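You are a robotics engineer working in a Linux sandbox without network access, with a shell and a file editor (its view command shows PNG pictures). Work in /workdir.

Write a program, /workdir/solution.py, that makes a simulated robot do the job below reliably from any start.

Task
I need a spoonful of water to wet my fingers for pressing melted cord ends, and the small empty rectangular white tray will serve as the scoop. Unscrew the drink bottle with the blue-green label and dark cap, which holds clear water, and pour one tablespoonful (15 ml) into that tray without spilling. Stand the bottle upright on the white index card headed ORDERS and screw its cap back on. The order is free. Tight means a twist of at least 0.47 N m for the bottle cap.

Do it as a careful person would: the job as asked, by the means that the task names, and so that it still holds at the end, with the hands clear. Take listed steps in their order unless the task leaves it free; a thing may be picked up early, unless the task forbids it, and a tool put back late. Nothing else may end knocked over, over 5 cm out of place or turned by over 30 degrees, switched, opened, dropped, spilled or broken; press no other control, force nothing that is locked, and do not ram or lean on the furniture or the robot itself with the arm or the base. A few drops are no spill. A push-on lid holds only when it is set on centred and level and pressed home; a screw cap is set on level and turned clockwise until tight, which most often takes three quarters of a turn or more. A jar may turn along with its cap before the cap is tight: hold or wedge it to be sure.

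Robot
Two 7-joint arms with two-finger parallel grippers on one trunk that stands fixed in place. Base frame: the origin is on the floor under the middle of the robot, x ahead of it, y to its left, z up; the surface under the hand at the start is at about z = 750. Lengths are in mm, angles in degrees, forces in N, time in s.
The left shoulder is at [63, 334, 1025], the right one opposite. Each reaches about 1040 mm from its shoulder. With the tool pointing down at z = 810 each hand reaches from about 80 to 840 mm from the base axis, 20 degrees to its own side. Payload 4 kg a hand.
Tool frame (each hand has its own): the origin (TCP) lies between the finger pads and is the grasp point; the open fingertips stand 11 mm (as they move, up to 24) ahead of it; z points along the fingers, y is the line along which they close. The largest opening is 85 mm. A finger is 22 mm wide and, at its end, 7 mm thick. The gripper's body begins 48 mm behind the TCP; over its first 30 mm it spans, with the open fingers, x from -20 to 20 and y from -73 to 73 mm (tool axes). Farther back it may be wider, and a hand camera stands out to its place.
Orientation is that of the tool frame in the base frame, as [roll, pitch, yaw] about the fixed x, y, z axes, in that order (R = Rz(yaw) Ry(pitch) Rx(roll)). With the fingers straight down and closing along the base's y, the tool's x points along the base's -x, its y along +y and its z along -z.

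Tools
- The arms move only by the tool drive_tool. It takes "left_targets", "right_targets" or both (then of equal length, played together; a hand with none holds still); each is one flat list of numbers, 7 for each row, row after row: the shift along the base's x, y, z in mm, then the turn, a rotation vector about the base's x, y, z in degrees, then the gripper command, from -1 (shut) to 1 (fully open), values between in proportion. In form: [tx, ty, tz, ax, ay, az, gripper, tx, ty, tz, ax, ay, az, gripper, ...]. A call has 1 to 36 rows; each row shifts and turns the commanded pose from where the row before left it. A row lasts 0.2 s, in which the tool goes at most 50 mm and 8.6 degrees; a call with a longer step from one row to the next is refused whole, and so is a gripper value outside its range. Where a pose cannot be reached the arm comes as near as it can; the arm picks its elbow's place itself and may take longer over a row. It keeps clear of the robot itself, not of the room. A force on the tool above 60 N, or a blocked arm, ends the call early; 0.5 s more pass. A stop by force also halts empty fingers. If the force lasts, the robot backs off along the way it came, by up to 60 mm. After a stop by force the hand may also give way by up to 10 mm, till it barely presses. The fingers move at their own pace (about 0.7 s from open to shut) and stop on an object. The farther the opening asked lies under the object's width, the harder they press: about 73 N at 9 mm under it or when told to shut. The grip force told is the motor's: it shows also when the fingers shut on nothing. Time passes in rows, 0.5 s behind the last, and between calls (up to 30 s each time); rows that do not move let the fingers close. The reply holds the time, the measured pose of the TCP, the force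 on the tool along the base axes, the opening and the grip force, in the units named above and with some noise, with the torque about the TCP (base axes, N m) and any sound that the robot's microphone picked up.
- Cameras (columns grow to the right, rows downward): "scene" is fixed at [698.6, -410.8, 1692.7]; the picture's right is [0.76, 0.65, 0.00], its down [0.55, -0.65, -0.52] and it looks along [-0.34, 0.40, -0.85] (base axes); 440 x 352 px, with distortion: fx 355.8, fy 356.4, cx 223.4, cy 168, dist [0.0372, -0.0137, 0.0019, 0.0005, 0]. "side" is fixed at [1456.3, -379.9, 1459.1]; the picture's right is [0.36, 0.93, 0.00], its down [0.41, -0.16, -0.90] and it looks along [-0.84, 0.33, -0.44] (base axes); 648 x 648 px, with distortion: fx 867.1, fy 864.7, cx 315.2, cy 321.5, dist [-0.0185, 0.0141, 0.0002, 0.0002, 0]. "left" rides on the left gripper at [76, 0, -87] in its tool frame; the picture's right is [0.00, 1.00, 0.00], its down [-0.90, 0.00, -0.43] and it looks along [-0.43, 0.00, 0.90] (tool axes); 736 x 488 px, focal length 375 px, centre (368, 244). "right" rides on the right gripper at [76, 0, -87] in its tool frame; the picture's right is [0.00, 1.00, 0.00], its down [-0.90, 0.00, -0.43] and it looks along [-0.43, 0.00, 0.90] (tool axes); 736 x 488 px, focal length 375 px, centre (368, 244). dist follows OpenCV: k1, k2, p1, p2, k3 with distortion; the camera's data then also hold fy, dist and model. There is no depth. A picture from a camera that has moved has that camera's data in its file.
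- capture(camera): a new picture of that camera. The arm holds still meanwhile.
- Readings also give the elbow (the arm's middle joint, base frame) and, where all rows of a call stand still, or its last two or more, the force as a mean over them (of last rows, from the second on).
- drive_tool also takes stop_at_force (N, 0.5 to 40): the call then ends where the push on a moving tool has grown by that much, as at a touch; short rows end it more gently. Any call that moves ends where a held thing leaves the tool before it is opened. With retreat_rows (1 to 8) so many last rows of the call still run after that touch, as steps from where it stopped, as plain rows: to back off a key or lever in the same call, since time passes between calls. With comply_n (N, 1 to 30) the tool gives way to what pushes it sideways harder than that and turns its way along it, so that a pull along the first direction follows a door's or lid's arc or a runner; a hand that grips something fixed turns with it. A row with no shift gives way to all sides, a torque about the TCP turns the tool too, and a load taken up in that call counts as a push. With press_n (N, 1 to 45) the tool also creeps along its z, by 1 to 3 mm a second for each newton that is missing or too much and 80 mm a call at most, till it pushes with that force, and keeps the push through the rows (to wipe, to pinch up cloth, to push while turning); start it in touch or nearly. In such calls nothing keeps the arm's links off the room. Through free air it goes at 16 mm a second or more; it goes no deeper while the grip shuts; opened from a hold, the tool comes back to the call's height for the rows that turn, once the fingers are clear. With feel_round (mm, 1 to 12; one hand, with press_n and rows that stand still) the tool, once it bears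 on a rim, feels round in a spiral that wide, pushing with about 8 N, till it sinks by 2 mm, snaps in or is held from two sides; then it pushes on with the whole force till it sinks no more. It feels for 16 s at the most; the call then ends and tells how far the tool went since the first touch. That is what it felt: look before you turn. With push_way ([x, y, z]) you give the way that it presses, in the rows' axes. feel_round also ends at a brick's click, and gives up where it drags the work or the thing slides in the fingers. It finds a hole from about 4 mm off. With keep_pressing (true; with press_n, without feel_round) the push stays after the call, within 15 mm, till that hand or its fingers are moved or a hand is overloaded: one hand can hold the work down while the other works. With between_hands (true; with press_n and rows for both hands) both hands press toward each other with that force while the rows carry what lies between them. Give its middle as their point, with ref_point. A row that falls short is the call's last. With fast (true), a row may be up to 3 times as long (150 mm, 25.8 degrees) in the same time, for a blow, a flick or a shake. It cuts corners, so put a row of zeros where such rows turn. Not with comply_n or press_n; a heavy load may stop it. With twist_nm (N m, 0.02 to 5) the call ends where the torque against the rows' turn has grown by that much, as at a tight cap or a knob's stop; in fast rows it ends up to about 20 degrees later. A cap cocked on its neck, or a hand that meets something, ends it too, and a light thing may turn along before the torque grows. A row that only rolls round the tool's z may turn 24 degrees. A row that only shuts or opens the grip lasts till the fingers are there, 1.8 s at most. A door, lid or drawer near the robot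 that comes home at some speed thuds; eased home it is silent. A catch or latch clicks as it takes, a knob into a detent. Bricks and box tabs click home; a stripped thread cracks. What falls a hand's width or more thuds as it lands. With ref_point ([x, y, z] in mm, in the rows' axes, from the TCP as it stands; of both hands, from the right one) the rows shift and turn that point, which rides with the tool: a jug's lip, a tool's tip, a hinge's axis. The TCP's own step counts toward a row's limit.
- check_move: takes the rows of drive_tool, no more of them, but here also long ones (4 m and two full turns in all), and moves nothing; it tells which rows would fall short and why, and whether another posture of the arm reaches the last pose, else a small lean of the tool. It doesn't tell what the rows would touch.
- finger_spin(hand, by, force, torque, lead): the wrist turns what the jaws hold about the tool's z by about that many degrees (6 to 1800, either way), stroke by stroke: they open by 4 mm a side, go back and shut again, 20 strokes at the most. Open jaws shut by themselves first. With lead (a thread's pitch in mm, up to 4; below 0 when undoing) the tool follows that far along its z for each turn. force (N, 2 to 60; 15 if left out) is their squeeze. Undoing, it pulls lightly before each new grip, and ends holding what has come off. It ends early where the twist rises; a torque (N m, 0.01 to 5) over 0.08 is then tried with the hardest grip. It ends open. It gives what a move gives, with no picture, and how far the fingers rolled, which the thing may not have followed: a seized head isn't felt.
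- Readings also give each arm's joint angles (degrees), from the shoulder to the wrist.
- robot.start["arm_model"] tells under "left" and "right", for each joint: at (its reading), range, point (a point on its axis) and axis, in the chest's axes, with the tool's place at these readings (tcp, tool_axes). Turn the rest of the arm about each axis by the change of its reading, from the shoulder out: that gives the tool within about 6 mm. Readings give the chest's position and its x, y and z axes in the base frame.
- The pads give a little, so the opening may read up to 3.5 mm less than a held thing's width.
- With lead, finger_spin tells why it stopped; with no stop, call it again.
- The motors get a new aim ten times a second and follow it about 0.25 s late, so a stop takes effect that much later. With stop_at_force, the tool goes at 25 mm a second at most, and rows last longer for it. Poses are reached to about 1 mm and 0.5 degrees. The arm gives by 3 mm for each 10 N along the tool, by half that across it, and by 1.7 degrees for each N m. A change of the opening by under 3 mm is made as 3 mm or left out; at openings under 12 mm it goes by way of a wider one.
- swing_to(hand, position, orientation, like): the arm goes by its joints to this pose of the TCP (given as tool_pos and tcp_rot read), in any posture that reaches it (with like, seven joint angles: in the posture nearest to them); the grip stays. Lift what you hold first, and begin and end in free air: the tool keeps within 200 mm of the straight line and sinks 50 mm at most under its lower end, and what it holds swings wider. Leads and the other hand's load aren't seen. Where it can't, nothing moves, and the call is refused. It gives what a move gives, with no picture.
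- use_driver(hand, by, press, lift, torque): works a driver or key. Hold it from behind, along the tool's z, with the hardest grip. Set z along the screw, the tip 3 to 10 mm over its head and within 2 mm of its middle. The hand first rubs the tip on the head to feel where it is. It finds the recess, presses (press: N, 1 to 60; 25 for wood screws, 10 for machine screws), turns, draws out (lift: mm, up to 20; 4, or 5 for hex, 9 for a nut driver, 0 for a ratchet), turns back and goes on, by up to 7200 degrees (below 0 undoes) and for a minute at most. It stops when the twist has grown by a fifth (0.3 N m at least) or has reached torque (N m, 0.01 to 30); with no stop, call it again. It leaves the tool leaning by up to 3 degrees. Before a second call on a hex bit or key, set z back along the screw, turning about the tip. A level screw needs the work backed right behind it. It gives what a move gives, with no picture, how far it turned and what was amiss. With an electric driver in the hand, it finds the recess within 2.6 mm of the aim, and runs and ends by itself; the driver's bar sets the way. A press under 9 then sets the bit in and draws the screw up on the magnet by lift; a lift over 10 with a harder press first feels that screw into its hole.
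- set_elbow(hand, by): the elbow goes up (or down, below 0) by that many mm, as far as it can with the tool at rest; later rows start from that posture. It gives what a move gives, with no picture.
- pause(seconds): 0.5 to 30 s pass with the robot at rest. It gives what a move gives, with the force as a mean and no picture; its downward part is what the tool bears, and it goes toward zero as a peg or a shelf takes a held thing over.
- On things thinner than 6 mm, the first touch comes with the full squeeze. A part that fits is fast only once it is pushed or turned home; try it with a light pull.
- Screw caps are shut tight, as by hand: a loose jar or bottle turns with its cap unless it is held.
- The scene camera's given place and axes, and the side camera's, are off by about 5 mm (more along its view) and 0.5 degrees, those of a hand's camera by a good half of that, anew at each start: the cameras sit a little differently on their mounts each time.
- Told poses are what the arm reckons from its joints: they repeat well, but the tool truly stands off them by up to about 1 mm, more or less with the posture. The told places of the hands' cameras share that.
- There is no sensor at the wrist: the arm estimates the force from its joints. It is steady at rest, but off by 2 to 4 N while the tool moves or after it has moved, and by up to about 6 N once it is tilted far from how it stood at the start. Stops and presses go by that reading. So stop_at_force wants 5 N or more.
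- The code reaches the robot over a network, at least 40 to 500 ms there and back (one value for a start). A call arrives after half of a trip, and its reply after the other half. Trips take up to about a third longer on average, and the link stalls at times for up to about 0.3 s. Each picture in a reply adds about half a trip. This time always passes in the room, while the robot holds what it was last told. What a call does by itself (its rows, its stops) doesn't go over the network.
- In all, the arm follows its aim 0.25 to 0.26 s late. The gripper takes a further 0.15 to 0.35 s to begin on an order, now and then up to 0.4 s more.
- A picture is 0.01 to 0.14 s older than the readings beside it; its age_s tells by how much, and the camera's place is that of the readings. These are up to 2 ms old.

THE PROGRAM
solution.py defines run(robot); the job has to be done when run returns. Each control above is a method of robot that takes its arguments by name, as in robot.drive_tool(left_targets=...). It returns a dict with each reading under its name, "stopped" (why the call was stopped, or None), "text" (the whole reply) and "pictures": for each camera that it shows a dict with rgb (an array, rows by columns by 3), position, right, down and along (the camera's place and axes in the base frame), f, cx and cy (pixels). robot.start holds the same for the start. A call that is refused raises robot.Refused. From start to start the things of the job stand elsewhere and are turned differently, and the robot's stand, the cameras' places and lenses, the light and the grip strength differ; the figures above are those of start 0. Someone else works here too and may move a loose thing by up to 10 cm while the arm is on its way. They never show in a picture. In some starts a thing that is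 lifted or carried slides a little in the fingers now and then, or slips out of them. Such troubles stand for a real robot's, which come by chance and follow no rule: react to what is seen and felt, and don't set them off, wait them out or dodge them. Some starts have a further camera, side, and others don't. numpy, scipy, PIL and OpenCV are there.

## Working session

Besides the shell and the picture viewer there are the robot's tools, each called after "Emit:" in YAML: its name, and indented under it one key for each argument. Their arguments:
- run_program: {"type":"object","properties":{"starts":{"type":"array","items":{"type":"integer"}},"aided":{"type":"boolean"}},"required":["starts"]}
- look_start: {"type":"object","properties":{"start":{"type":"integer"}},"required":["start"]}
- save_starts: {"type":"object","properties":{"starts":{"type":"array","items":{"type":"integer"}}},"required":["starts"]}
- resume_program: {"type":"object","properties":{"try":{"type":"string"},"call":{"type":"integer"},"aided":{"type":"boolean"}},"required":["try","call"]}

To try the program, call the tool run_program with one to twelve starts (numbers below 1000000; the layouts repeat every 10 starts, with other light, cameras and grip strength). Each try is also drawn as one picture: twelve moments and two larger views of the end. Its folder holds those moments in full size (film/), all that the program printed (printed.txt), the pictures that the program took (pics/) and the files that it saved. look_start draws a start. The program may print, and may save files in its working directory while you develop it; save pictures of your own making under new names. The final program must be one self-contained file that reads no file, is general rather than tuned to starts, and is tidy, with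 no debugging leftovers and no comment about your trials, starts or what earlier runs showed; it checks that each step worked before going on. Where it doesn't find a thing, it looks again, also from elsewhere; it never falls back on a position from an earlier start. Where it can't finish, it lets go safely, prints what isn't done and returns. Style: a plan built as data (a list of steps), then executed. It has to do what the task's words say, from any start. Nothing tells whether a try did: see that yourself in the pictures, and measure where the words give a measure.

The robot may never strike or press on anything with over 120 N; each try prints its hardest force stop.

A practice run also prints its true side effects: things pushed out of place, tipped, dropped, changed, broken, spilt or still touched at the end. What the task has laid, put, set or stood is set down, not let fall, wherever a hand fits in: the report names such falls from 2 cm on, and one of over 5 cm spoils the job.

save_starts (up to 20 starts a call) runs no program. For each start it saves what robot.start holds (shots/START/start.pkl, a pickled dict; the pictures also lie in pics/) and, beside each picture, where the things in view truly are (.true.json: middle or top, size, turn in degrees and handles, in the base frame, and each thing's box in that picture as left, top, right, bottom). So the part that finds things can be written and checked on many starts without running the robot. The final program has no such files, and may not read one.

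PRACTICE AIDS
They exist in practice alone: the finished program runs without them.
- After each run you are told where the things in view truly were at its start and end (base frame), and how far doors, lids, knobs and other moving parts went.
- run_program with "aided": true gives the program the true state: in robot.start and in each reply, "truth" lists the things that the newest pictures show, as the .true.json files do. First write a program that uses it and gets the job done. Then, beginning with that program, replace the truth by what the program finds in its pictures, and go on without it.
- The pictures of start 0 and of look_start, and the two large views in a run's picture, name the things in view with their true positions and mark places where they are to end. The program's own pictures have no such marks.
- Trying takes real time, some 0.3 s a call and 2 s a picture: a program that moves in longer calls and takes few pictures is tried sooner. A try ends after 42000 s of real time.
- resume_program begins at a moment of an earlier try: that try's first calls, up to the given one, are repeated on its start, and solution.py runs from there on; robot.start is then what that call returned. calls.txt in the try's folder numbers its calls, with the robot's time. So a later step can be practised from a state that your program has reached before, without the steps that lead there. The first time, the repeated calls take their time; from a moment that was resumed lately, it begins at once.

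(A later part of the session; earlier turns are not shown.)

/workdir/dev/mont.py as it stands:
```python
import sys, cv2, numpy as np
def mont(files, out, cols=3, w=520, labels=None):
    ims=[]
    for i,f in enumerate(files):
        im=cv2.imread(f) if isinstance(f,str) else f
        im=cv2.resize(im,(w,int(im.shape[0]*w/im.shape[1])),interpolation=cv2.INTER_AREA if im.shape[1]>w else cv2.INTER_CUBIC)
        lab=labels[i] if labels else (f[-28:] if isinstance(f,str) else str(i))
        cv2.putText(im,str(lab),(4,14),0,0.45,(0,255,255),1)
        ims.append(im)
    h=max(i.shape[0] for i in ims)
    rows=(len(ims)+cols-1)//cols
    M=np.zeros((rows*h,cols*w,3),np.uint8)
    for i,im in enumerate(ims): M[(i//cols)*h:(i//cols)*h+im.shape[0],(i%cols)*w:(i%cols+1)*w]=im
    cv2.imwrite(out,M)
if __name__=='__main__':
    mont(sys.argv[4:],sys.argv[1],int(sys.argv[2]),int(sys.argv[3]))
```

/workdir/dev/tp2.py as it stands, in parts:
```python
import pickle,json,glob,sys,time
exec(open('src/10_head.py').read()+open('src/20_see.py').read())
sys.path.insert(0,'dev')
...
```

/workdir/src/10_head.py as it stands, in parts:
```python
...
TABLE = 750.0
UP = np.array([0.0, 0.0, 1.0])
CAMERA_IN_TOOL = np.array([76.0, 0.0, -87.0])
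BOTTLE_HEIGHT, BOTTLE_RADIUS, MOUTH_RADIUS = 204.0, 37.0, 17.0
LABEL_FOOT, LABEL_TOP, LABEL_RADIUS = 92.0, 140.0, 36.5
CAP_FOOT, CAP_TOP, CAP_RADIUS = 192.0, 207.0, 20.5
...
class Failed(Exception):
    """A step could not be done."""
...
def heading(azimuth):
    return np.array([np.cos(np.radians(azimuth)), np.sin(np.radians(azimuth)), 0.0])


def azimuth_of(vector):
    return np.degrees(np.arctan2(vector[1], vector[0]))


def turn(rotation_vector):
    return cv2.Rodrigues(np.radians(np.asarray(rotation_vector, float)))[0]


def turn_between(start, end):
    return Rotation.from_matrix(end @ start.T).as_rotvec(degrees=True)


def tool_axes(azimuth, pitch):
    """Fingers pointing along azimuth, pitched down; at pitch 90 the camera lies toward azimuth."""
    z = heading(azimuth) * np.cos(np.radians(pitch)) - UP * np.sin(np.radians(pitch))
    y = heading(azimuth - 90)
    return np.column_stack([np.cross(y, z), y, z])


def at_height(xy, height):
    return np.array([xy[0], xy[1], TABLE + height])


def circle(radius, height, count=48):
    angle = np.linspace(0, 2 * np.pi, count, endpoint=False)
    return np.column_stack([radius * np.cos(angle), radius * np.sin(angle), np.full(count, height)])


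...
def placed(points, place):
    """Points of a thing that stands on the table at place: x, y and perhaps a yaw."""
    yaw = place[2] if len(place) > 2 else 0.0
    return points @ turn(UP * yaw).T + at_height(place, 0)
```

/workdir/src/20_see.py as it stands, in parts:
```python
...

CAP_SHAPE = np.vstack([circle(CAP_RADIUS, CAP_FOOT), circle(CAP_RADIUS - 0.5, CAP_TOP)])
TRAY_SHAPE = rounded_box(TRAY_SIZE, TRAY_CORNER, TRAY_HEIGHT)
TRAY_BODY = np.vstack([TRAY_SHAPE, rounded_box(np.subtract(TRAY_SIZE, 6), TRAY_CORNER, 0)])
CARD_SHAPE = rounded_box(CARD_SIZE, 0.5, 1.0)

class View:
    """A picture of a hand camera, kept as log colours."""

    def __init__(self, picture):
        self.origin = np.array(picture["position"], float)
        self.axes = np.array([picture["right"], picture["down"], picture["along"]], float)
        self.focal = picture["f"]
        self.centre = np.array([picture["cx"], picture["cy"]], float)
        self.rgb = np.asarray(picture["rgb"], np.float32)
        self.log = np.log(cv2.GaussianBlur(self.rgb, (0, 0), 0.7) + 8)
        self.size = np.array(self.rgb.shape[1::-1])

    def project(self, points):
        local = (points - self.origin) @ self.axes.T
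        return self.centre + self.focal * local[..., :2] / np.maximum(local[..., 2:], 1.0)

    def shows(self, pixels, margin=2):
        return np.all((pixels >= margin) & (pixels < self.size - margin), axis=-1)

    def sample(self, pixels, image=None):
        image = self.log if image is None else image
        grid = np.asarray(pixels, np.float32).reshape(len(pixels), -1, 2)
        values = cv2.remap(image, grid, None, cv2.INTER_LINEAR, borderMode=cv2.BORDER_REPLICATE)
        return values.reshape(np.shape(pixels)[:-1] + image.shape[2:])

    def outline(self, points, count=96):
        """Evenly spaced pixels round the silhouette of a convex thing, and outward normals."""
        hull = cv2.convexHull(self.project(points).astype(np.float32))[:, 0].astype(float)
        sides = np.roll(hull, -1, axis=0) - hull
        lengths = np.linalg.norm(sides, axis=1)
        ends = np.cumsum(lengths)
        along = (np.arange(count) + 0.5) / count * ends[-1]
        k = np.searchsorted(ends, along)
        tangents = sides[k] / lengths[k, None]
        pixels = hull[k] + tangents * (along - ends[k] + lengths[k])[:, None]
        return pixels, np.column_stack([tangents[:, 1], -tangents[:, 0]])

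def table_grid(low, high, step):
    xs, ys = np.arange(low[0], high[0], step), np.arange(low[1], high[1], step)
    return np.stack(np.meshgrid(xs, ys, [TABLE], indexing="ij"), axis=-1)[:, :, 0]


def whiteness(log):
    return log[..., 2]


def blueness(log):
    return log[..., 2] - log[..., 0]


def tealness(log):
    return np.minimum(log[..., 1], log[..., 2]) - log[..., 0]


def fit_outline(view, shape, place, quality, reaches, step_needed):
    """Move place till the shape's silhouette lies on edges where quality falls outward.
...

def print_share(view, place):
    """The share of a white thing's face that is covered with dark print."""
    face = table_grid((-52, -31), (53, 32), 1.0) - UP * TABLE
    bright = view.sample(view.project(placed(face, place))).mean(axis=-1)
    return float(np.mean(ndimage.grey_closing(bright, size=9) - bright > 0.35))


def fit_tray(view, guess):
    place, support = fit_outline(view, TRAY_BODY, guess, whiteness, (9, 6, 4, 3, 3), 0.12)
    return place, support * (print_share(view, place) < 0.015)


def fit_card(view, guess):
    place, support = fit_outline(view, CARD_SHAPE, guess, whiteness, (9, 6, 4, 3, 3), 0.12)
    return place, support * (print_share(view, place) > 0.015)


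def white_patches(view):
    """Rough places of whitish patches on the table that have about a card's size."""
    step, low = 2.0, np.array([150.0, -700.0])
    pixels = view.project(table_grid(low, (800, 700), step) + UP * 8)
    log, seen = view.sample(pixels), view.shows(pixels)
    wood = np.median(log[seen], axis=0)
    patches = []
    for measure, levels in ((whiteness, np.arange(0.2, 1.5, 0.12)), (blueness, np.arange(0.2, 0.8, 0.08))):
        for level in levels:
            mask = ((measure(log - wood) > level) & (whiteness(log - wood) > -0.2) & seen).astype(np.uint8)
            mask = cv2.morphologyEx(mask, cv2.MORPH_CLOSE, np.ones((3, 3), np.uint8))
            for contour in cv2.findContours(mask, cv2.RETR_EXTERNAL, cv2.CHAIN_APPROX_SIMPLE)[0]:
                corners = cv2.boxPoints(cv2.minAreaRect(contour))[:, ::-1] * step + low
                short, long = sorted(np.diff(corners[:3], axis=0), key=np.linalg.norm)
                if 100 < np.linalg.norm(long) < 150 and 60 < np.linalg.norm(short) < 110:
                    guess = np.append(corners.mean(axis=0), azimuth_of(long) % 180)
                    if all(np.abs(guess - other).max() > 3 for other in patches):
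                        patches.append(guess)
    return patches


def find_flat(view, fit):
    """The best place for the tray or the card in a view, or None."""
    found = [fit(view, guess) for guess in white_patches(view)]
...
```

```bash
cd /workdir; head -c 300 runs/006_start26/printed.txt; echo; head -c 200 runs/006_start27/printed.txt; echo
python3 - <<'E'
import re
s=open('src/20_see.py').read()
a=s.index('class View:'); b=s.index('    def project(self')
s=s[:a]+'''class View:
    """A picture of a hand camera, kept as log colours. error is the camera's mounting error:
    a shift and a rotation vector in its own axes."""

    def __init__(self, picture, error=np.zeros(6)):
        told = np.array([picture["right"], picture["down"], picture["along"]], float)
        self.told = np.array(picture["position"], float), Rotation.from_matrix(told).as_matrix()
        self.focal = picture["f"]
        self.centre = np.array([picture["cx"], picture["cy"]], float) - 0.5
        self.rgb = np.asarray(picture["rgb"], np.float32)
        self.log = np.log(cv2.GaussianBlur(self.rgb, (0, 0), 0.7) + 8)
        self.size = np.array(self.rgb.shape[1::-1])
        self.correct(error)

    def correct(self, error):
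        self.origin = self.told[0] + error[:3] @ self.told[1]
        self.axes = turn(error[3:]) @ self.told[1]

    def on_plane(self, pixels, z):
        rays = np.concatenate([(pixels - self.centre) / self.focal, np.ones_like(pixels[..., :1])], -1) @ self.axes
        return self.origin + rays * (z - self.origin[2]) / rays[..., 2:]

    def unhidden(self, pixels):
        """In the picture and clear of the hand's own open fingers."""
        across = abs(pixels[..., 0] - self.centre[0])
        fingers = (pixels[..., 1] > 285) & (across > 105) & (across < 185 + 1.6 * (pixels[..., 1] - 285))
        return self.shows(pixels) & ~fingers

'''+s[b:]
a=s.index('def whiteness')
s=s[:a]+'''def grain_matches(first, second):
    """Pixels of two views that show the same spots of the table top."""
    step, half, search = 1.5, 18, 14
    grid = table_grid((220, -450), (720, 600), step)
    maps, seen = [], True
    for view in (first, second):
        pixels = view.project(grid)
        grey = view.sample(pixels).mean(axis=-1)
        maps.append(np.clip(grey - cv2.GaussianBlur(grey, (0, 0), 3), -0.12, 0.12))
        seen = seen & view.unhidden(pixels) & (np.linalg.norm(grid - view.origin, axis=-1) < 660)
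    wide = half + search
    seen = ndimage.minimum_filter(seen, 2 * half + 1)
    here, there = [], []
    for i in range(wide, grid.shape[0] - wide, 24):
        for j in range(wide, grid.shape[1] - wide, 24):
            if not seen[i, j]:
                continue
            fit = cv2.matchTemplate(maps[1][i - wide:i + wide + 1, j - wide:j + wide + 1],
                                    maps[0][i - half:i + half + 1, j - half:j + half + 1], cv2.TM_CCOEFF_NORMED)
            a, b = np.unravel_index(np.argmax(fit), fit.shape)
            rest = fit.copy()
            rest[max(a - 3, 0):a + 4, max(b - 3, 0):b + 4] = -1
            if min(a, b) == 0 or max(a, b) == 2 * search or fit[a, b] < max(0.3, rest.max() + 0.06):
                continue
            fine = [(v[0] - v[2]) / (2 * (v[0] - 2 * v[1] + v[2])) for v in (fit[a - 1:a + 2, b], fit[a, b - 1:b + 2])]
            here.append(grid[i, j])
            there.append(grid[i, j] + step * np.array([a - search + fine[0], b - search + fine[1], 0]))
    return first.project(np.reshape(here, (-1, 3))), second.project(np.reshape(there, (-1, 3)))


def mounting_errors(views):
    """Each hand camera's mounting error, such that all (hand, view) agree on the table's grain.
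    The views are left corrected."""
    pairs = [(a, b, *grain_matches(a, b)) for k, (_, a) in enumerate(views) for _, b in views[:k]]
    spread = np.tile([3, 3, 3, 0.4, 0.4, 0.4], 2)

    def apply(values):
        errors = {"left": values[:6], "right": values[6:]}
        for hand, view in views:
            view.correct(errors[hand])
        return errors

    def misses(values):
        apply(values)
        gaps = [(a.on_plane(p, TABLE) - b.on_plane(q, TABLE))[:, :2].ravel() for a, b, p, q in pairs]
        return np.concatenate(gaps + [0.5 * values / spread])

    values = np.zeros(12)
    for scale in (3.0, 0.7):
        values = optimize.least_squares(misses, values, loss="cauchy", f_scale=scale, x_scale=spread).x
    return apply(values)


'''+s[a:]
a=s.index('def print_share')
s=s[:a]+'''def print_share(view, place):
    """The share of a white thing's face that is covered with dark print."""
    face = table_grid((-46, -28), (47, 29), 1.0) - UP * TABLE
    bright = view.sample(view.project(placed(face, place))).mean(axis=-1)
    return float(np.mean(ndimage.grey_closing(bright, size=7) - bright > 0.16))


def fit_tray(view, guess):
    place, support = fit_outline(view, TRAY_BODY, guess, whiteness, (7, 5, 3, 3), 0.1)
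    return place, support * (print_share(view, place) < 0.03)


def fit_card(view, guess):
    place, support = fit_outline(view, CARD_SHAPE, guess, whiteness, (7, 5, 3, 3), 0.1)
    return place, support * (print_share(view, place) > 0.03)


def fit_cap(view, guess):
    return fit_outline(view, CAP_SHAPE, guess, blueness, (7, 5, 3, 3), 0.1)


def outline_votes(view, grid, ring, quality, yaws):
    """For each yaw, a map of how well edges in the view follow a level ring at each grid point."""
    step = grid[1, 0, 0] - grid[0, 0, 0]
    pixels = view.project(grid + UP * ring[0, 2])
    slope = np.stack(np.gradient(cv2.GaussianBlur(quality(view.sample(pixels)), (0, 0), 1.0)))
    slope *= view.unhidden(pixels) / (np.linalg.norm(slope, axis=0) + 0.05)
    sides = np.roll(ring, -1, axis=0) - ring
    points = np.vstack([p + np.linspace(0, 1, int(np.linalg.norm(s)) + 1, endpoint=False)[:, None] * s
                        for p, s in zip(ring, sides)])
    inward = np.cross(UP, np.roll(points, -1, axis=0) - points) / np.linalg.norm(sides, axis=1).sum()
    half = int(np.linalg.norm(ring[:, :2], axis=1).max() / step) + 2
    votes = []
    for yaw in yaws:
        cells = np.rint(points @ turn(UP * yaw).T / step).astype(int) + half
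        kernels = np.zeros((2 * half + 1, 2 * half + 1, 3), np.float32)
        np.add.at(kernels, (cells[:, 0], cells[:, 1]), inward @ turn(UP * yaw).T)
        votes.append(sum(cv2.filter2D(slope[k].astype(np.float32), -1, kernels[..., k].copy(),
                                      borderType=cv2.BORDER_CONSTANT) for k in (0, 1)))
    return np.array(votes)


def best_places(votes, grid, yaws, count):
    score = votes.max(axis=0)
    for _ in range(count):
        i, j = np.unravel_index(np.argmax(score), score.shape)
        yield np.append(grid[i, j, :2], yaws[np.argmax(votes[:, i, j])])
        score[max(i - 10, 0):i + 11, max(j - 10, 0):j + 11] = -1


WORK_AREA = table_grid((160, -560), (780, 660), 2.0)


def find_flat(view, ring, fit):
    """The place of the tray or the card in a view, or None."""
    yaws = np.arange(0, 180, 5)
    votes = outline_votes(view, WORK_AREA, ring, whiteness, yaws)
    place, support = max((fit(view, guess) for guess in best_places(votes, WORK_AREA, yaws, 3)),
                         key=lambda found: found[1])
    return place if support > 0.68 else None


def find_tray(view):
    return find_flat(view, TRAY_SHAPE, fit_tray)


def find_card(view):
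    return find_flat(view, CARD_SHAPE, fit_card)


def wood_colour(view):
    pixels = view.project(WORK_AREA[::4, ::4])
    return np.median(view.sample(pixels)[view.unhidden(pixels)], axis=0)


def find_bottle(view):
    """The place of an upright bottle with a blue cap over a teal label, or None."""
    wood = wood_colour(view)
    votes = outline_votes(view, WORK_AREA, circle(CAP_RADIUS - 0.5, CAP_TOP), blueness, [0])
    for guess in best_places(votes, WORK_AREA, [0], 3):
        place, support = fit_cap(view, guess[:2])
        top = view.sample(view.project(placed(circle(13, CAP_TOP), place))) - wood
        band = np.vstack([circle(LABEL_RADIUS, LABEL_FOOT + k) for k in (3, 6)])
        label = view.sample(view.project(placed(band, place))) - wood
        if support > 0.55 and np.median(blueness(top)) > 0.6 and np.percentile(tealness(label), 85) > 0.42:
            return place
    return None


'''
open('src/20_see.py','w').write(s)
E
cat > dev/tp.py <<'E'
import pickle,json,glob,sys,time
exec(open('src/10_head.py').read()+open('src/20_see.py').read())
np.set_printoptions(precision=1,suppress=True,linewidth=200)
for r in sorted(glob.glob('runs/006*')):
    t0=time.time()
    L=pickle.load(open(r+'/log.pkl','rb'))
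    th={t['name']:t for p in L for t in p['read']['truth'] if 'size' in t}
    V=[(p['cam'],View(p)) for p in L]
    err=mounting_errors(V); print(r,err,round(time.time()-t0,1))
    for nm,f,sh in (('bead tray',find_tray,TRAY_SHAPE),('index card',find_card,CARD_SHAPE),('sports drink bottle',find_bottle,CAP_SHAPE)):
        line=nm[-4:]
        for c,v in V:
            t=th[nm]; tp=np.array(t['centre'][:2]+[t['yaw']]); r=f(v)
            px=v.project(placed(sh,tp)); vis=np.mean(v.unhidden(px))
            if r is None: line+=f' {"--%.1f"%vis if vis else ".":>10}'
            else: line+=' %10s'%('%.1f,%.1f'%tuple(r[:2]-tp[:2]))
        print(line)
print(time.time()-t0)
E
python3 dev/tp.py
```

```text
Traceback (most recent call last):
  File "solution.py", line 50, in run
    try: f
Traceback (most recent call last):
runs/006_start21 {'left': array([ 1.1, -0.5,  0.3, -0. ,  0.3, -0.1]), 'right': array([-0.1,  2.4, -7. ,  0.1,  0.1, -0. ])} 3.0
tray   0.1,-1.1  -0.6,-0.6   1.1,-1.2  -0.9,-0.6          .    0.2,0.4  -0.7,-1.3   0.3,-0.1
card   -0.6,0.4    0.1,1.0   -0.0,0.3   -0.4,0.6   -0.3,0.1          .   -0.2,0.5      --0.5
ttle      --0.4          .          .          .          .          .  -0.3,-0.8      --1.0
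runs/006_start22 {'left': array([ 0.9,  0.5, -1.9,  0.3,  0. ,  0. ]), 'right': array([-1.6, -0.3, -1.1,  0.3,  0.1,  0.2])} 2.3
tray      --0.4    0.0,0.2   0.9,-0.9   -0.1,0.1          .    0.4,0.3   0.1,-0.8    1.3,0.2
card  -1.3,-0.3      --0.5  -1.4,-0.5   -1.1,0.3  -1.2,-0.4          .  -1.1,-0.0   -1.0,0.6
ttle      --0.5      --1.0          .          .          .          .  -0.2,-0.4   0.3,-0.4
runs/006_start23 {'left': array([-0. , -1.2,  1.9, -0. , -0.3,  0.4]), 'right': array([-0.8, -0.6, -3.1, -0.1, -0. ,  0.1])} 2.5
tray          .   -1.1,0.4          .   -1.5,0.5          .   -0.7,0.7      --0.6   -1.5,0.6
card  -0.9,-0.2  -0.6,-0.2  -0.8,-0.7   -0.9,0.4  -0.8,-1.0          .  -1.0,-0.5   -0.8,0.2
ttle   -1.4,0.1      --0.4   -2.4,0.9      --0.4          .      --0.4  -0.7,-1.9  -0.3,-1.0
runs/006_start24 {'left': array([ 0.5,  5.3, -4.1,  0.1, -0. , -0. ]), 'right': array([-2.2, -0.5,  4. , -0. ,  0.3,  0.1])} 2.4
tray   1.4,-1.7  -1.1,-0.9   1.6,-2.5   0.5,-2.0          .   0.4,-0.9      --0.3   -0.2,0.0
card   0.0,-0.7   -0.2,0.4  -0.3,-1.1   0.0,-0.2          .      --0.5   0.1,-0.6  -0.3,-0.0
ttle  -0.3,-0.2          .      --0.4      --1.0          .  -0.2,-0.8          .  -0.5,-0.3
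runs/006_start26 {'left': array([-0.4, -1.2, -1.9, -0. , -0.2,  0.2]), 'right': array([-1.3, -0.7, -6.4,  0.2, -0.1,  0.1])} 1.3
tray          .      --0.5   -0.4,0.2   -0.5,0.1          .      --0.2
card      --0.2      --0.5   -1.2,0.1   -1.0,1.0   -1.3,0.1          .
ttle      --0.1      --1.0      --0.2      --0.5      --1.0          .
runs/006_start27 {'left': array([ 0.4, -0.1,  1.3, -0.2,  0.2,  0.2]), 'right': array([ 1.2, -1.4, -5.3,  0.2, -0.1,  0.3])} 1.4
tray    0.6,0.0   -0.9,0.0   0.3,-0.3   -0.4,0.9      --0.3      --0.5
card  -0.3,-0.5          .   -0.3,0.2      --0.2   -0.4,0.2          .
ttle   -2.0,0.7          .      --0.6          .      --1.0          .
7.674766540527344
```

```bash
cd /workdir
cat > dev/tp2.py <<'E'
import pickle,json,glob,sys,time
exec(open('src/10_head.py').read()+open('src/20_see.py').read())
sys.path.insert(0,'dev')
from mont import mont
np.set_printoptions(precision=2,suppress=True,linewidth=200)
ims=[]
for s,k in [(21,7),(22,1),(24,3),(26,1),(26,4),(27,4)]:
    L=pickle.load(open(f'runs/006_start{s}/log.pkl','rb'))
    th={t['name']:t for p in L for t in p['read']['truth'] if 'size' in t}
    V=[(p['cam'],View(p)) for p in L]; mounting_errors(V); v=V[k][1]
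    tp=np.array(th['sports drink bottle']['centre'][:2]); wood=wood_colour(v)
    votes = outline_votes(v, WORK_AREA, circle(CAP_RADIUS - 0.5, CAP_TOP), blueness, [0])
    place,sup=fit_cap(v,tp)
    band = np.vstack([circle(LABEL_RADIUS, LABEL_FOOT + k) for k in (3, 6)])
    print(s,[round(np.linalg.norm(g[:2]-tp)) for g in best_places(votes, WORK_AREA, [0], 3)],place-tp,round(sup,2),np.median(blueness(v.sample(v.project(placed(circle(13,207),tp)))-wood)),np.percentile(tealness(v.sample(v.project(placed(band,tp)))-wood),85))
    px,_=v.outline(placed(CAP_SHAPE,tp))
    cx,cy=v.project(at_height(tp,170)).astype(int); x0,y0=np.clip(cx-110,0,736-220),np.clip(cy-110,0,488-220)
    im=cv2.resize(L[k]['rgb'][y0:y0+220,x0:x0+220,::-1],None,fx=2,fy=2)
    for p in px[::2]: cv2.circle(im,tuple(((p-[x0,y0]+0.25)*2).astype(int)),1,(0,0,255),-1)
    for h in (92,140):
        for p in v.project(placed(circle(36.5,h),tp)): cv2.circle(im,tuple(((p-[x0,y0]+0.25)*2).astype(int)),1,(0,255,0),-1)
    ims.append(im)
mont(ims,'tmp/m.png',3,400)
E
python3 dev/tp2.py
```

```text
21 [0, 61, 203] [ 0.6  -0.77] 0.68 1.1165674 0.55168855
22 [1, 57, 102] [-0.56 -0.19] 0.42 0.86125326 0.5293399
24 [3, 90, 230] [-2.49 -1.36] 0.84 0.5414374 0.6684261
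26 [2, 64, 331] [-1.85 -2.14] 0.71 0.93363976 0.53404295
26 [2, 65, 61] [-1.25  0.72] 0.57 0.8381505 0.5567594
27 [4, 79, 255] [-2.65  0.58] 0.61 0.82056165 0.5080929
```

View /workdir/tmp/m.png

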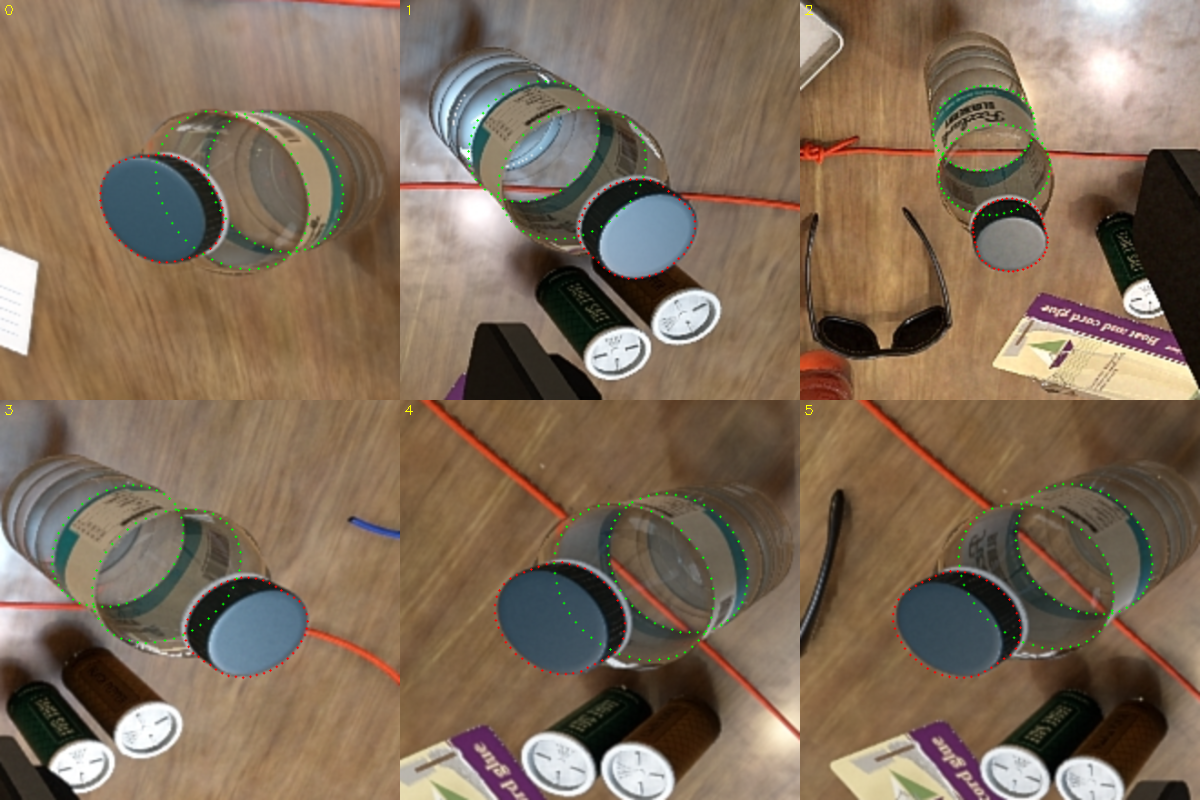

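```bash
cd /workdir; python3 - <<'E'
s=open('src/20_see.py').read()
s=s.replace('''CAP_SHAPE = np.vstack([circle(CAP_RADIUS, CAP_FOOT), circle(CAP_RADIUS - 0.5, CAP_TOP)])''','CAP_SHAPE = circle(CAP_RADIUS - 0.3, CAP_TOP - 0.3)')
s=s.replace('''    return fit_outline(view, CAP_SHAPE, guess, blueness, (7, 5, 3, 3), 0.1)
''','''    own = np.median(view.sample(view.project(placed(circle(13, CAP_TOP), guess))), axis=0)

    def likeness(log):
        return -np.tanh(np.linalg.norm(log - own, axis=-1) + 1.5 * abs(blueness(log - own)))

    return fit_outline(view, CAP_SHAPE, guess, likeness, (7, 5, 3, 3), 0.12)
''')
s=s.replace("circle(CAP_RADIUS - 0.5, CAP_TOP), blueness, [0])","CAP_SHAPE, blueness, [0])")
s=s.replace("support > 0.55 and np.median(blueness(top)) > 0.6 and np.percentile(tealness(label), 85) > 0.42","support > 0.6 and np.median(blueness(top)) > 0.4 and np.percentile(tealness(label), 85) > 0.36")
open('src/20_see.py','w').write(s)
E
python3 dev/tp.py | grep ttle
```

```text
ttle      --0.3          .          .          .          .          .    0.2,0.0   0.7,-0.7
ttle      --0.4    0.2,0.2          .          .          .          .    0.6,0.8  -0.3,-0.3
ttle   -1.1,1.2      --0.3   -1.9,2.2      --0.4          .      --0.4      --0.6  -0.7,-0.9
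ttle   -0.1,0.9          .      --0.4  -0.4,-0.1          .   0.0,-0.8          .  -0.2,-1.0
ttle          .  -0.6,-0.9      --0.2  -1.5,-0.9      --1.0          .
ttle   -1.3,1.4          .   -2.5,1.2          .      --1.0          .
```

```bash
cd /workdir; python3 - <<'E'
import pickle,glob
for s in (21,24,26,27):
    L=pickle.load(open(f'runs/006_start{s}/log.pkl','rb'))
    for p in L[::2]:
        r=p['read']; print(s,r['t'],r['stopped'],r['left_tool_pos'],r['left_tcp_rot'][2],[round(x) for x in r['left_joint angles']],'|',r['right_tcp_rot'][2],[round(x) for x in r['right_joint angles']])
E
```

```text
21 0.0 None [404.4, 218.4, 1152.1] 179.9 [1, 8, -20, 79, 2, 94, 160] | 180.0 [34, 7, -1, 77, 0, 96, 145]
21 2.0 None [330.0, 249.7, 1170.0] 179.9 [-3, -4, -17, 87, -1, 96, 166] | 180.0 [34, 3, -2, 81, 0, 96, 144]
21 5.2 None [420.3, 249.8, 1080.2] -89.8 [0, 9, -14, 91, 2, 81, 75] | 89.8 [34, 14, 7, 84, -2, 82, 63]
21 8.5 None [480.0, 249.6, 1149.5] -0.2 [9, 16, -2, 69, 1, 95, -11] | 0.4 [40, 22, 24, 62, -9, 98, -18]
24 0.0 None [436.6, 144.2, 1124.0] -180.0 [2, 18, -35, 74, 10, 91, 144] | -180.0 [-44, 21, -86, 84, 21, 94, 141]
24 2.1 None [329.6, 249.5, 1170.7] -180.0 [-15, -4, -28, 87, -2, 96, 167] | -180.0 [-25, 16, -82, 79, 16, 98, 126]
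24 6.1 None [420.4, 249.7, 1080.0] -89.9 [-9, 10, -25, 91, 4, 81, 73] | 90.0 [-6, 20, -50, 83, 15, 84, 46]
24 10.0 None [478.9, 249.7, 1150.2] -0.2 [3, 16, -12, 68, 3, 96, -13] | 0.1 [10, 24, -29, 59, 12, 99, -34]
26 0.0 None [495.9, 383.7, 1086.3] 179.9 [27, 22, 52, 80, -17, 87, -156] | 180.0 [18, 21, -21, 67, 7, 93, 143]
26 2.8 None [330.0, 249.6, 1170.5] 179.9 [104, 23, 124, 89, -19, 103, -162] | 180.0 [16, 4, -22, 80, 2, 96, 142]
26 5.0 None [377.2, 250.4, 1122.4] -133.4 [68, 50, 129, 92, -42, 118, -175] | 131.0 [18, 10, -17, 83, 3, 88, 96]
27 0.0 None [403.1, 414.5, 1156.1] 179.9 [-7, 5, 8, 81, -1, 94, -165] | -180.0 [37, 16, -8, 84, 2, 80, 136]
27 4.8 None [329.7, 250.0, 1169.9] 179.9 [97, 28, 125, 89, -23, 106, -155] | 179.9 [31, 3, -5, 80, 0, 96, 143]
27 7.3 None [377.1, 251.7, 1120.3] -132.3 [68, 51, 130, 93, -42, 117, -176] | 122.7 [32, 10, 0, 83, 0, 87, 92]
```

```bash
cd /workdir
cat > src/30_arm.py <<'E'
# ---------------------------------------------------------------- arms and their paths

GRIP_HEIGHT, GRIP_PITCH, STAND_OFF = 80.0, 8.0, 130.0
CARRY_HEIGHT, POUR_HEIGHT = 30.0, 24.0

# Balls round the hand and wrist, in tool axes: x, y, z, radius.
HAND_BALLS = np.array([[0, 44, 2, 13], [0, -44, 2, 13], [0, 56, -45, 18], [0, -56, -45, 18],
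                       [0, 45, -85, 24], [0, -45, -85, 24], [0, 0, -100, 45], [-42, 0, -118, 24],
                       [78, 0, -92, 26], [62, 28, -165, 24], [62, -28, -165, 24],
                       [0, 0, -165, 48], [0, 0, -235, 46], [0, 0, -310, 58]], float)


class ArmModel:
    """The kinematics of one arm, from the description given at the start."""

    def __init__(self, told, chest):
        self.rest = np.array(told["at"])
        self.axis = np.array(told["axis"]) / np.linalg.norm(told["axis"], axis=1)[:, None]
        self.point = np.array(told["point"]) + chest
        self.low, self.high = np.array(told["range"]).T
        self.tcp = np.array(told["tcp"]) + chest
        self.tool = Rotation.from_matrix(np.array(told["tool_axes"]).T).as_matrix()

    def forward(self, joints):
        axes, shift, points, directions = np.eye(3), np.zeros(3), [], []
        for axis, point, change in zip(self.axis, self.point, joints - self.rest):
            points.append(axes @ point + shift)
            directions.append(axes @ axis)
            axes = axes @ turn(axis * change)
            shift = points[-1] - axes @ point
        return axes @ self.tcp + shift, axes @ self.tool, np.array(points), np.array(directions)

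    def solve(self, pose, joints, rounds=40):
        """Joint angles near the given ones that reach pose, or None."""
        joints = np.array(joints, float)
        for _ in range(rounds):
            position, axes, points, directions = self.forward(joints)
            miss = np.append((pose[0] - position) / 300, cv2.Rodrigues(pose[1] @ axes.T)[0])
            slopes = np.vstack([np.cross(directions, position - points).T / 300, directions.T])
            inverse = slopes.T @ np.linalg.inv(slopes @ slopes.T + 1e-4 * np.eye(6))
            away = -0.25 * ((2 * joints - self.low - self.high) / (self.high - self.low)) ** 7
            change = inverse @ miss + away - inverse @ (slopes @ away)
            change /= max(1.0, abs(change).max() / 0.4)
            joints = np.clip(joints + np.degrees(change), self.low, self.high)
            if abs(change).max() < 0.01 and np.linalg.norm(miss) < 0.01:
                break
        return joints if np.linalg.norm(miss) < 0.01 else None

    def ease(self, joints):
        """How much room a posture leaves: degrees to the nearest stop, less for a low elbow."""
        elbow = self.forward(joints)[2][3]
        return min(np.min(joints - self.low), np.min(self.high - joints), (elbow[2] - TABLE - 200) / 4)

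    def posture(self, pose):
        """The easiest elbow-up joint angles for pose, or None."""
        wrist = pose[0] - 310 * pose[1][:, 2] - self.point[1]
        facing = azimuth_of(wrist) * self.axis[0, 2]
        found = [self.solve(pose, [facing, 45, 0, 100, twist, bend, 0])
                 for twist, bend in ((0, 60), (0, -50), (80, -50), (-80, -50))]
        return max((q for q in found if q is not None and q[1] > -20), key=self.ease, default=None)

    def track(self, poses, joints):
        """The least ease along a path, or -1 where it cannot be followed."""
        least = self.ease(joints)
        for pose in poses:
            joints = self.solve(pose, joints, 12)
            if joints is None:
                return -1.0
            least = min(least, self.ease(joints))
        return least


def hand_balls(pose):
    return np.column_stack([pose[0] + HAND_BALLS[:, :3] @ pose[1].T, HAND_BALLS[:, 3]])


def room_between(balls, others):
    gaps = np.linalg.norm(balls[:, None, :3] - others[:, :3], axis=-1) - balls[:, None, 3] - others[:, 3]
    return gaps.min()


def room_from_clutter(balls, clutter):
    """The least gap from balls to the table or to the clutter, taken as posts 95 mm high."""
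    above = balls[:, 2] - TABLE
    across = np.linalg.norm(balls[:, None, :2] - clutter, axis=-1).min(axis=1, initial=1e3)
    return min(np.min(above - balls[:, 3]) + 20, np.min(np.hypot(across, np.maximum(above - 95, 0)) - balls[:, 3]))


def side_grip(bottle, azimuth, back=0.0):
    return at_height(bottle, GRIP_HEIGHT) - heading(azimuth) * back, tool_axes(azimuth, GRIP_PITCH)


def from_above(place, height, azimuth):
    return at_height(place, height), tool_axes(azimuth, 90)


def smooth(count):
    return (1 - np.cos(np.linspace(0, np.pi, count + 1)[1:])) / 2


def blend(start, end, shares):
    spin = turn_between(start[1], end[1])
    return [(start[0] + (end[0] - start[0]) * s, turn(spin * s) @ start[1]) for s in shares]


def plan_grip(arm, bottle, clutter):
    """The azimuth from which the left hand takes the bottle, and its posture before it."""
    options = []
    for azimuth in range(-110, -10, 10):
        poses = [side_grip(bottle, azimuth, back) for back in (STAND_OFF, STAND_OFF / 2, 0)]
        joints = arm.posture(poses[0])
        if joints is not None:
            room = min(room_from_clutter(hand_balls(pose), clutter) for pose in poses)
            score = min(arm.track(poses, joints), 25) + 2 * min(room, 25) - 0.1 * abs(azimuth + 75)
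            options.append((score, azimuth, joints))
    if not options:
        raise Failed("the bottle is out of the left hand's reach")
    return max(options, key=lambda option: option[0])[1:]


class Pour:
    """The poses of the hand that carries the bottle from where it stands and tips it over the tray.
    The mouth points along toward; the bottle is turned by spin about its own axis on the way."""

    def __init__(self, grip, foot, tray, toward, spin):
        self.grip, self.foot, self.toward, self.spin = grip, foot, toward, spin
        self.target = at_height(tray, 0) - 10 * heading(toward)

    def bottle(self, tilt, share=1.0):
        """The bottle's foot and turn at a tilt, with that share of the way to the tray behind it."""
        way, rad = heading(self.toward), np.radians(tilt)
        lean = turn(np.cross(UP, way) * tilt)
        low = CARRY_HEIGHT + (POUR_HEIGHT - CARRY_HEIGHT) * share
        foot = self.target - lean @ (BOTTLE_HEIGHT * UP + MOUTH_RADIUS * way)
        middle = (1 - share) * self.foot + share * (foot + GRIP_HEIGHT * lean[:, 2])
        foot = middle - GRIP_HEIGHT * lean[:, 2]
        foot[2] = TABLE + low + BOTTLE_RADIUS * np.sin(rad) - 150 * min(np.cos(rad), 0)
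        return foot, lean @ turn(UP * self.spin * share)

    def pose(self, tilt, share=1.0):
        foot, lean = self.bottle(tilt, share)
        return foot + lean @ (self.grip[0] - self.foot), lean @ self.grip[1]

    def approach(self, tilt, count):
        return [self.pose(tilt * s, min(1.0, s * 1.15)) for s in smooth(count)]

    def balls(self, tilt, share=1.0):
        foot, lean = self.bottle(tilt, share)
        body = [[*(foot + lean[:, 2] * h), r] for h, r in ((25, 40), (75, 38), (130, 38), (165, 30), (190, 22))]
        return np.vstack([hand_balls(self.pose(tilt, share)), body])


def watch_poses(tray, toward):
    """Poses from which the right hand's camera looks down into the tray from before the bottle's mouth."""
    for swerve in (0, -20, 20):
        for side in (90, -90):
            azimuth = toward + swerve + side
            camera = at_height(tray, 225) + 120 * heading(toward + swerve) + 50 * heading(azimuth)
            axes = tool_axes(azimuth, 90)
            yield camera - axes @ CAMERA_IN_TOOL, axes


def plan_pours(arms, joints, grip, foot, tray, clutter):
    """Ways to pour, the best first, each with the right hand's pose and posture for watching."""
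    options = []
    for toward in range(-180, 1, 15):
        watches = [(pose, arms["right"].posture(pose)) for pose in watch_poses(tray, toward)
                   if abs(azimuth_of(pose[1][:, 0])) < 135]
        watches = [(pose, q) for pose, q in watches if q is not None]
        for aside in (-45, -30, 0, 30, 45):
            spin = (toward + aside - azimuth_of(grip[1][:, 2]) + 180) % 360 - 180
            if abs(spin) > 80 or not watches:
                continue
            pour = Pour(grip, foot, tray, toward, spin)
            room = min(room_from_clutter(pour.balls(92 * s, min(1.0, 1.15 * s)), clutter) for s in (0.25, 0.5, 0.75, 1))
            ease = arms["left"].track(pour.approach(93, 7), joints)
            for k, (watch, q) in enumerate(watches):
                apart = min(room_between(hand_balls(watch), pour.balls(tilt)) for tilt in (60, 90))
                score = (min(ease, 30) + 2 * min(room, 30) + 0.5 * min(apart, 70) + 0.5 * min(arms["right"].ease(q), 30)
                         - 0.08 * abs(spin) - 0.1 * abs(abs(aside) - 35) - 0.5 * k)
                if ease > 3 and apart > 25:
                    options.append((score, pour, watch, q))
    options.sort(key=lambda option: -option[0])
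    return [option[1:] for option in options]


E
cat >> src/20_see.py <<'E'
def find_clutter(views, bottle, flats):
    """Spots where something stands on the table: no view shows bare wood behind them, at 45 mm up.
    The bottle and the flat things, given as (shape, place), are left out."""
    grid = WORK_AREA[::3, ::3] + UP * 45
    odd, bare = np.zeros(grid.shape[:2]), np.zeros(grid.shape[:2])
    for view in views:
        known = np.zeros(view.rgb.shape[:2], np.uint8)
        body = np.vstack([circle(BOTTLE_RADIUS + 6, 0), circle(BOTTLE_RADIUS + 6, CAP_TOP)])
        for shape, place in flats + [(body, bottle)]:
            corners = np.clip(view.project(placed(shape * [1.1, 1.1, 1], place)), -3000, 3000)
            cv2.fillConvexPoly(known, cv2.convexHull(corners.astype(np.int32)), 1)
        pixels = view.project(grid)
        change = view.sample(pixels) - wood_colour(view)
        strange = (change.mean(axis=-1) < -0.55) | (abs(blueness(change)) > 0.45) | (tealness(change) > 0.4)
        seen = view.unhidden(pixels) & (view.sample(pixels, known) == 0)
        odd += seen & strange
        bare += seen & ~strange
    solid = ndimage.binary_opening((odd >= 2) & (bare == 0), np.ones((3, 3)))
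    return grid[solid][:, :2]


E
cat > dev/tplan.py <<'E'
import pickle,json,glob,sys,time
exec(''.join(open(f).read() for f in ('src/10_head.py','src/20_see.py','src/30_arm.py')))
np.set_printoptions(precision=0,suppress=True,linewidth=200)
cl={}
for r in sorted(glob.glob('runs/006*')):
    L=pickle.load(open(r+'/log.pkl','rb'))
    th={t['name']:t for p in L for t in p['read']['truth'] if 'size' in t}
    V=[(p['cam'],View(p)) for p in L]; mounting_errors(V)
    P=lambda n:np.array(th[n]['centre'][:2]+[th[n]['yaw']])
    c=find_clutter([v for _,v in V],P('sports drink bottle')[:2],[(TRAY_BODY,P('bead tray')),(CARD_SHAPE,P('index card'))])
    m=np.zeros((140,240),bool); m[(c[:,0]//6).astype(int),((c[:,1]+600)//6).astype(int)]=1
    lab,n=ndimage.label(ndimage.binary_dilation(m)); print(r[-2:],[(int(a*6),int(b*6-600),int((m&(lab==k+1)).sum())) for k,(a,b) in enumerate(ndimage.center_of_mass(m,lab,range(1,n+1)))])
    cl[int(r[-1])]=c
for s in range(10):
    t0=time.time()
    d=pickle.load(open(f'shots/{s}/start.pkl','rb'))
    th={t['name']:t for t in json.load(open(f'shots/{s}/pics/000_left.true.json'))['things'] if 'size' in t}
    arms={h:ArmModel(d['arm_model'][h],np.array(d['chest position'])) for h in ('left','right')}
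    B=np.array(th['sports drink bottle']['centre'][:2]); T=np.array(th['bead tray']['centre'][:2]); c=cl.get(s,np.zeros((0,2)))
    az,q=plan_grip(arms['left'],B,c); g=side_grip(B,az); qg=arms['left'].solve(g,q)
    o=plan_pours(arms,qg,g,at_height(B,0),T,c); p,w,qw=o[0]
    print(s,'az',az,qg,'toward',p.toward,'spin',round(p.spin),'ease',round(arms['left'].track(p.approach(93,7),qg)),'room',round(room_from_clutter(p.balls(90),c)),'apart',round(room_between(hand_balls(w),p.balls(90))),'watch',round(azimuth_of(w[1][:,0])),qw,len(o),round(time.time()-t0,1))
E
python3 dev/tplan.py
```

```text
21 [(171, -152, 299), (188, 241, 498), (680, 108, 224), (690, -318, 9), (768, -78, 9)]
22 [(174, -156, 351), (179, 255, 387), (641, 157, 143), (744, -45, 47), (753, -108, 38)]
23 [(172, -154, 319), (179, 250, 399), (648, 154, 116), (741, -45, 40), (749, -113, 48)]
24 [(172, -161, 324), (189, 240, 522), (683, 103, 176)]
26 [(198, 135, 54), (198, 321, 60), (510, 66, 9), (558, 75, 12), (598, 174, 77), (670, 149, 65), (686, -453, 21), (750, -113, 48)]
27 [(217, 152, 183), (220, 333, 236), (673, 203, 180), (768, 15, 12)]
0 az -80 [  5.  70. -16. 105.  70. -66.  -0.] toward -105 spin 5 ease 35 room 41 apart 77 watch -15 [ -50.   46.  -76.  110. -130.  -66.  119.] 176 1.6
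1 az -80 [-15.  69. -17. 109.  90. -67.  -3.] toward -180 spin -55 ease 33 room 35 apart 68 watch -110 [   9.   36.  -73.  120. -137.  -56.  -35.] 172 1.8
2 az -80 [-17.  70. -17. 112.  91. -66.   1.] toward -60 spin -10 ease 28 room 41 apart 93 watch 30 [  0.  27. -22. 105.  13.  50.   1.] 199 1.7
3 az -80 [ -6.  70. -17. 114.  78. -67.   6.] toward -105 spin -25 ease 25 room 41 apart 76 watch 5 [-56.   8. -43. 136.   8.  39.  11.] 145 1.9
4 az -80 [ -0.  70. -16. 105.  76. -66.  -2.] toward -105 spin 5 ease 35 room 41 apart 77 watch -15 [ -45.   47.  -74.  108. -130.  -67.  118.] 181 1.6
5 az -80 [  6.  70. -16. 107.  68. -66.   2.] toward -105 spin 5 ease 34 room 41 apart 77 watch -15 [ -62.   47.  -80.  114. -128.  -67.  125.] 168 1.5
6 az -70 [-29.  70. -18. 120.  88. -65.  10.] toward -105 spin -65 ease 22 room 41 apart 88 watch 5 [ -14.   35.  -81.  128. -136.  -55.   92.] 89 1.4
7 az -60 [-28.  71. -18. 121.  76. -67.  15.] toward -165 spin -75 ease 23 room 41 apart 77 watch -75 [  18.   43.  -68.  107. -135.  -63.    1.] 108 1.5
8 az -80 [ -1.  70. -16. 103.  78. -66.  -4.] toward -45 spin -10 ease 32 room 35 apart 93 watch 65 [-36.  40. -69. 112.  44.  60.  12.] 205 1.6
9 az -80 [-12.  70. -17. 114.  85. -66.   4.] toward -45 spin -10 ease 29 room 35 apart 93 watch 45 [-13.  41. -42.  90.  30.  61.   8.] 195 1.4
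```

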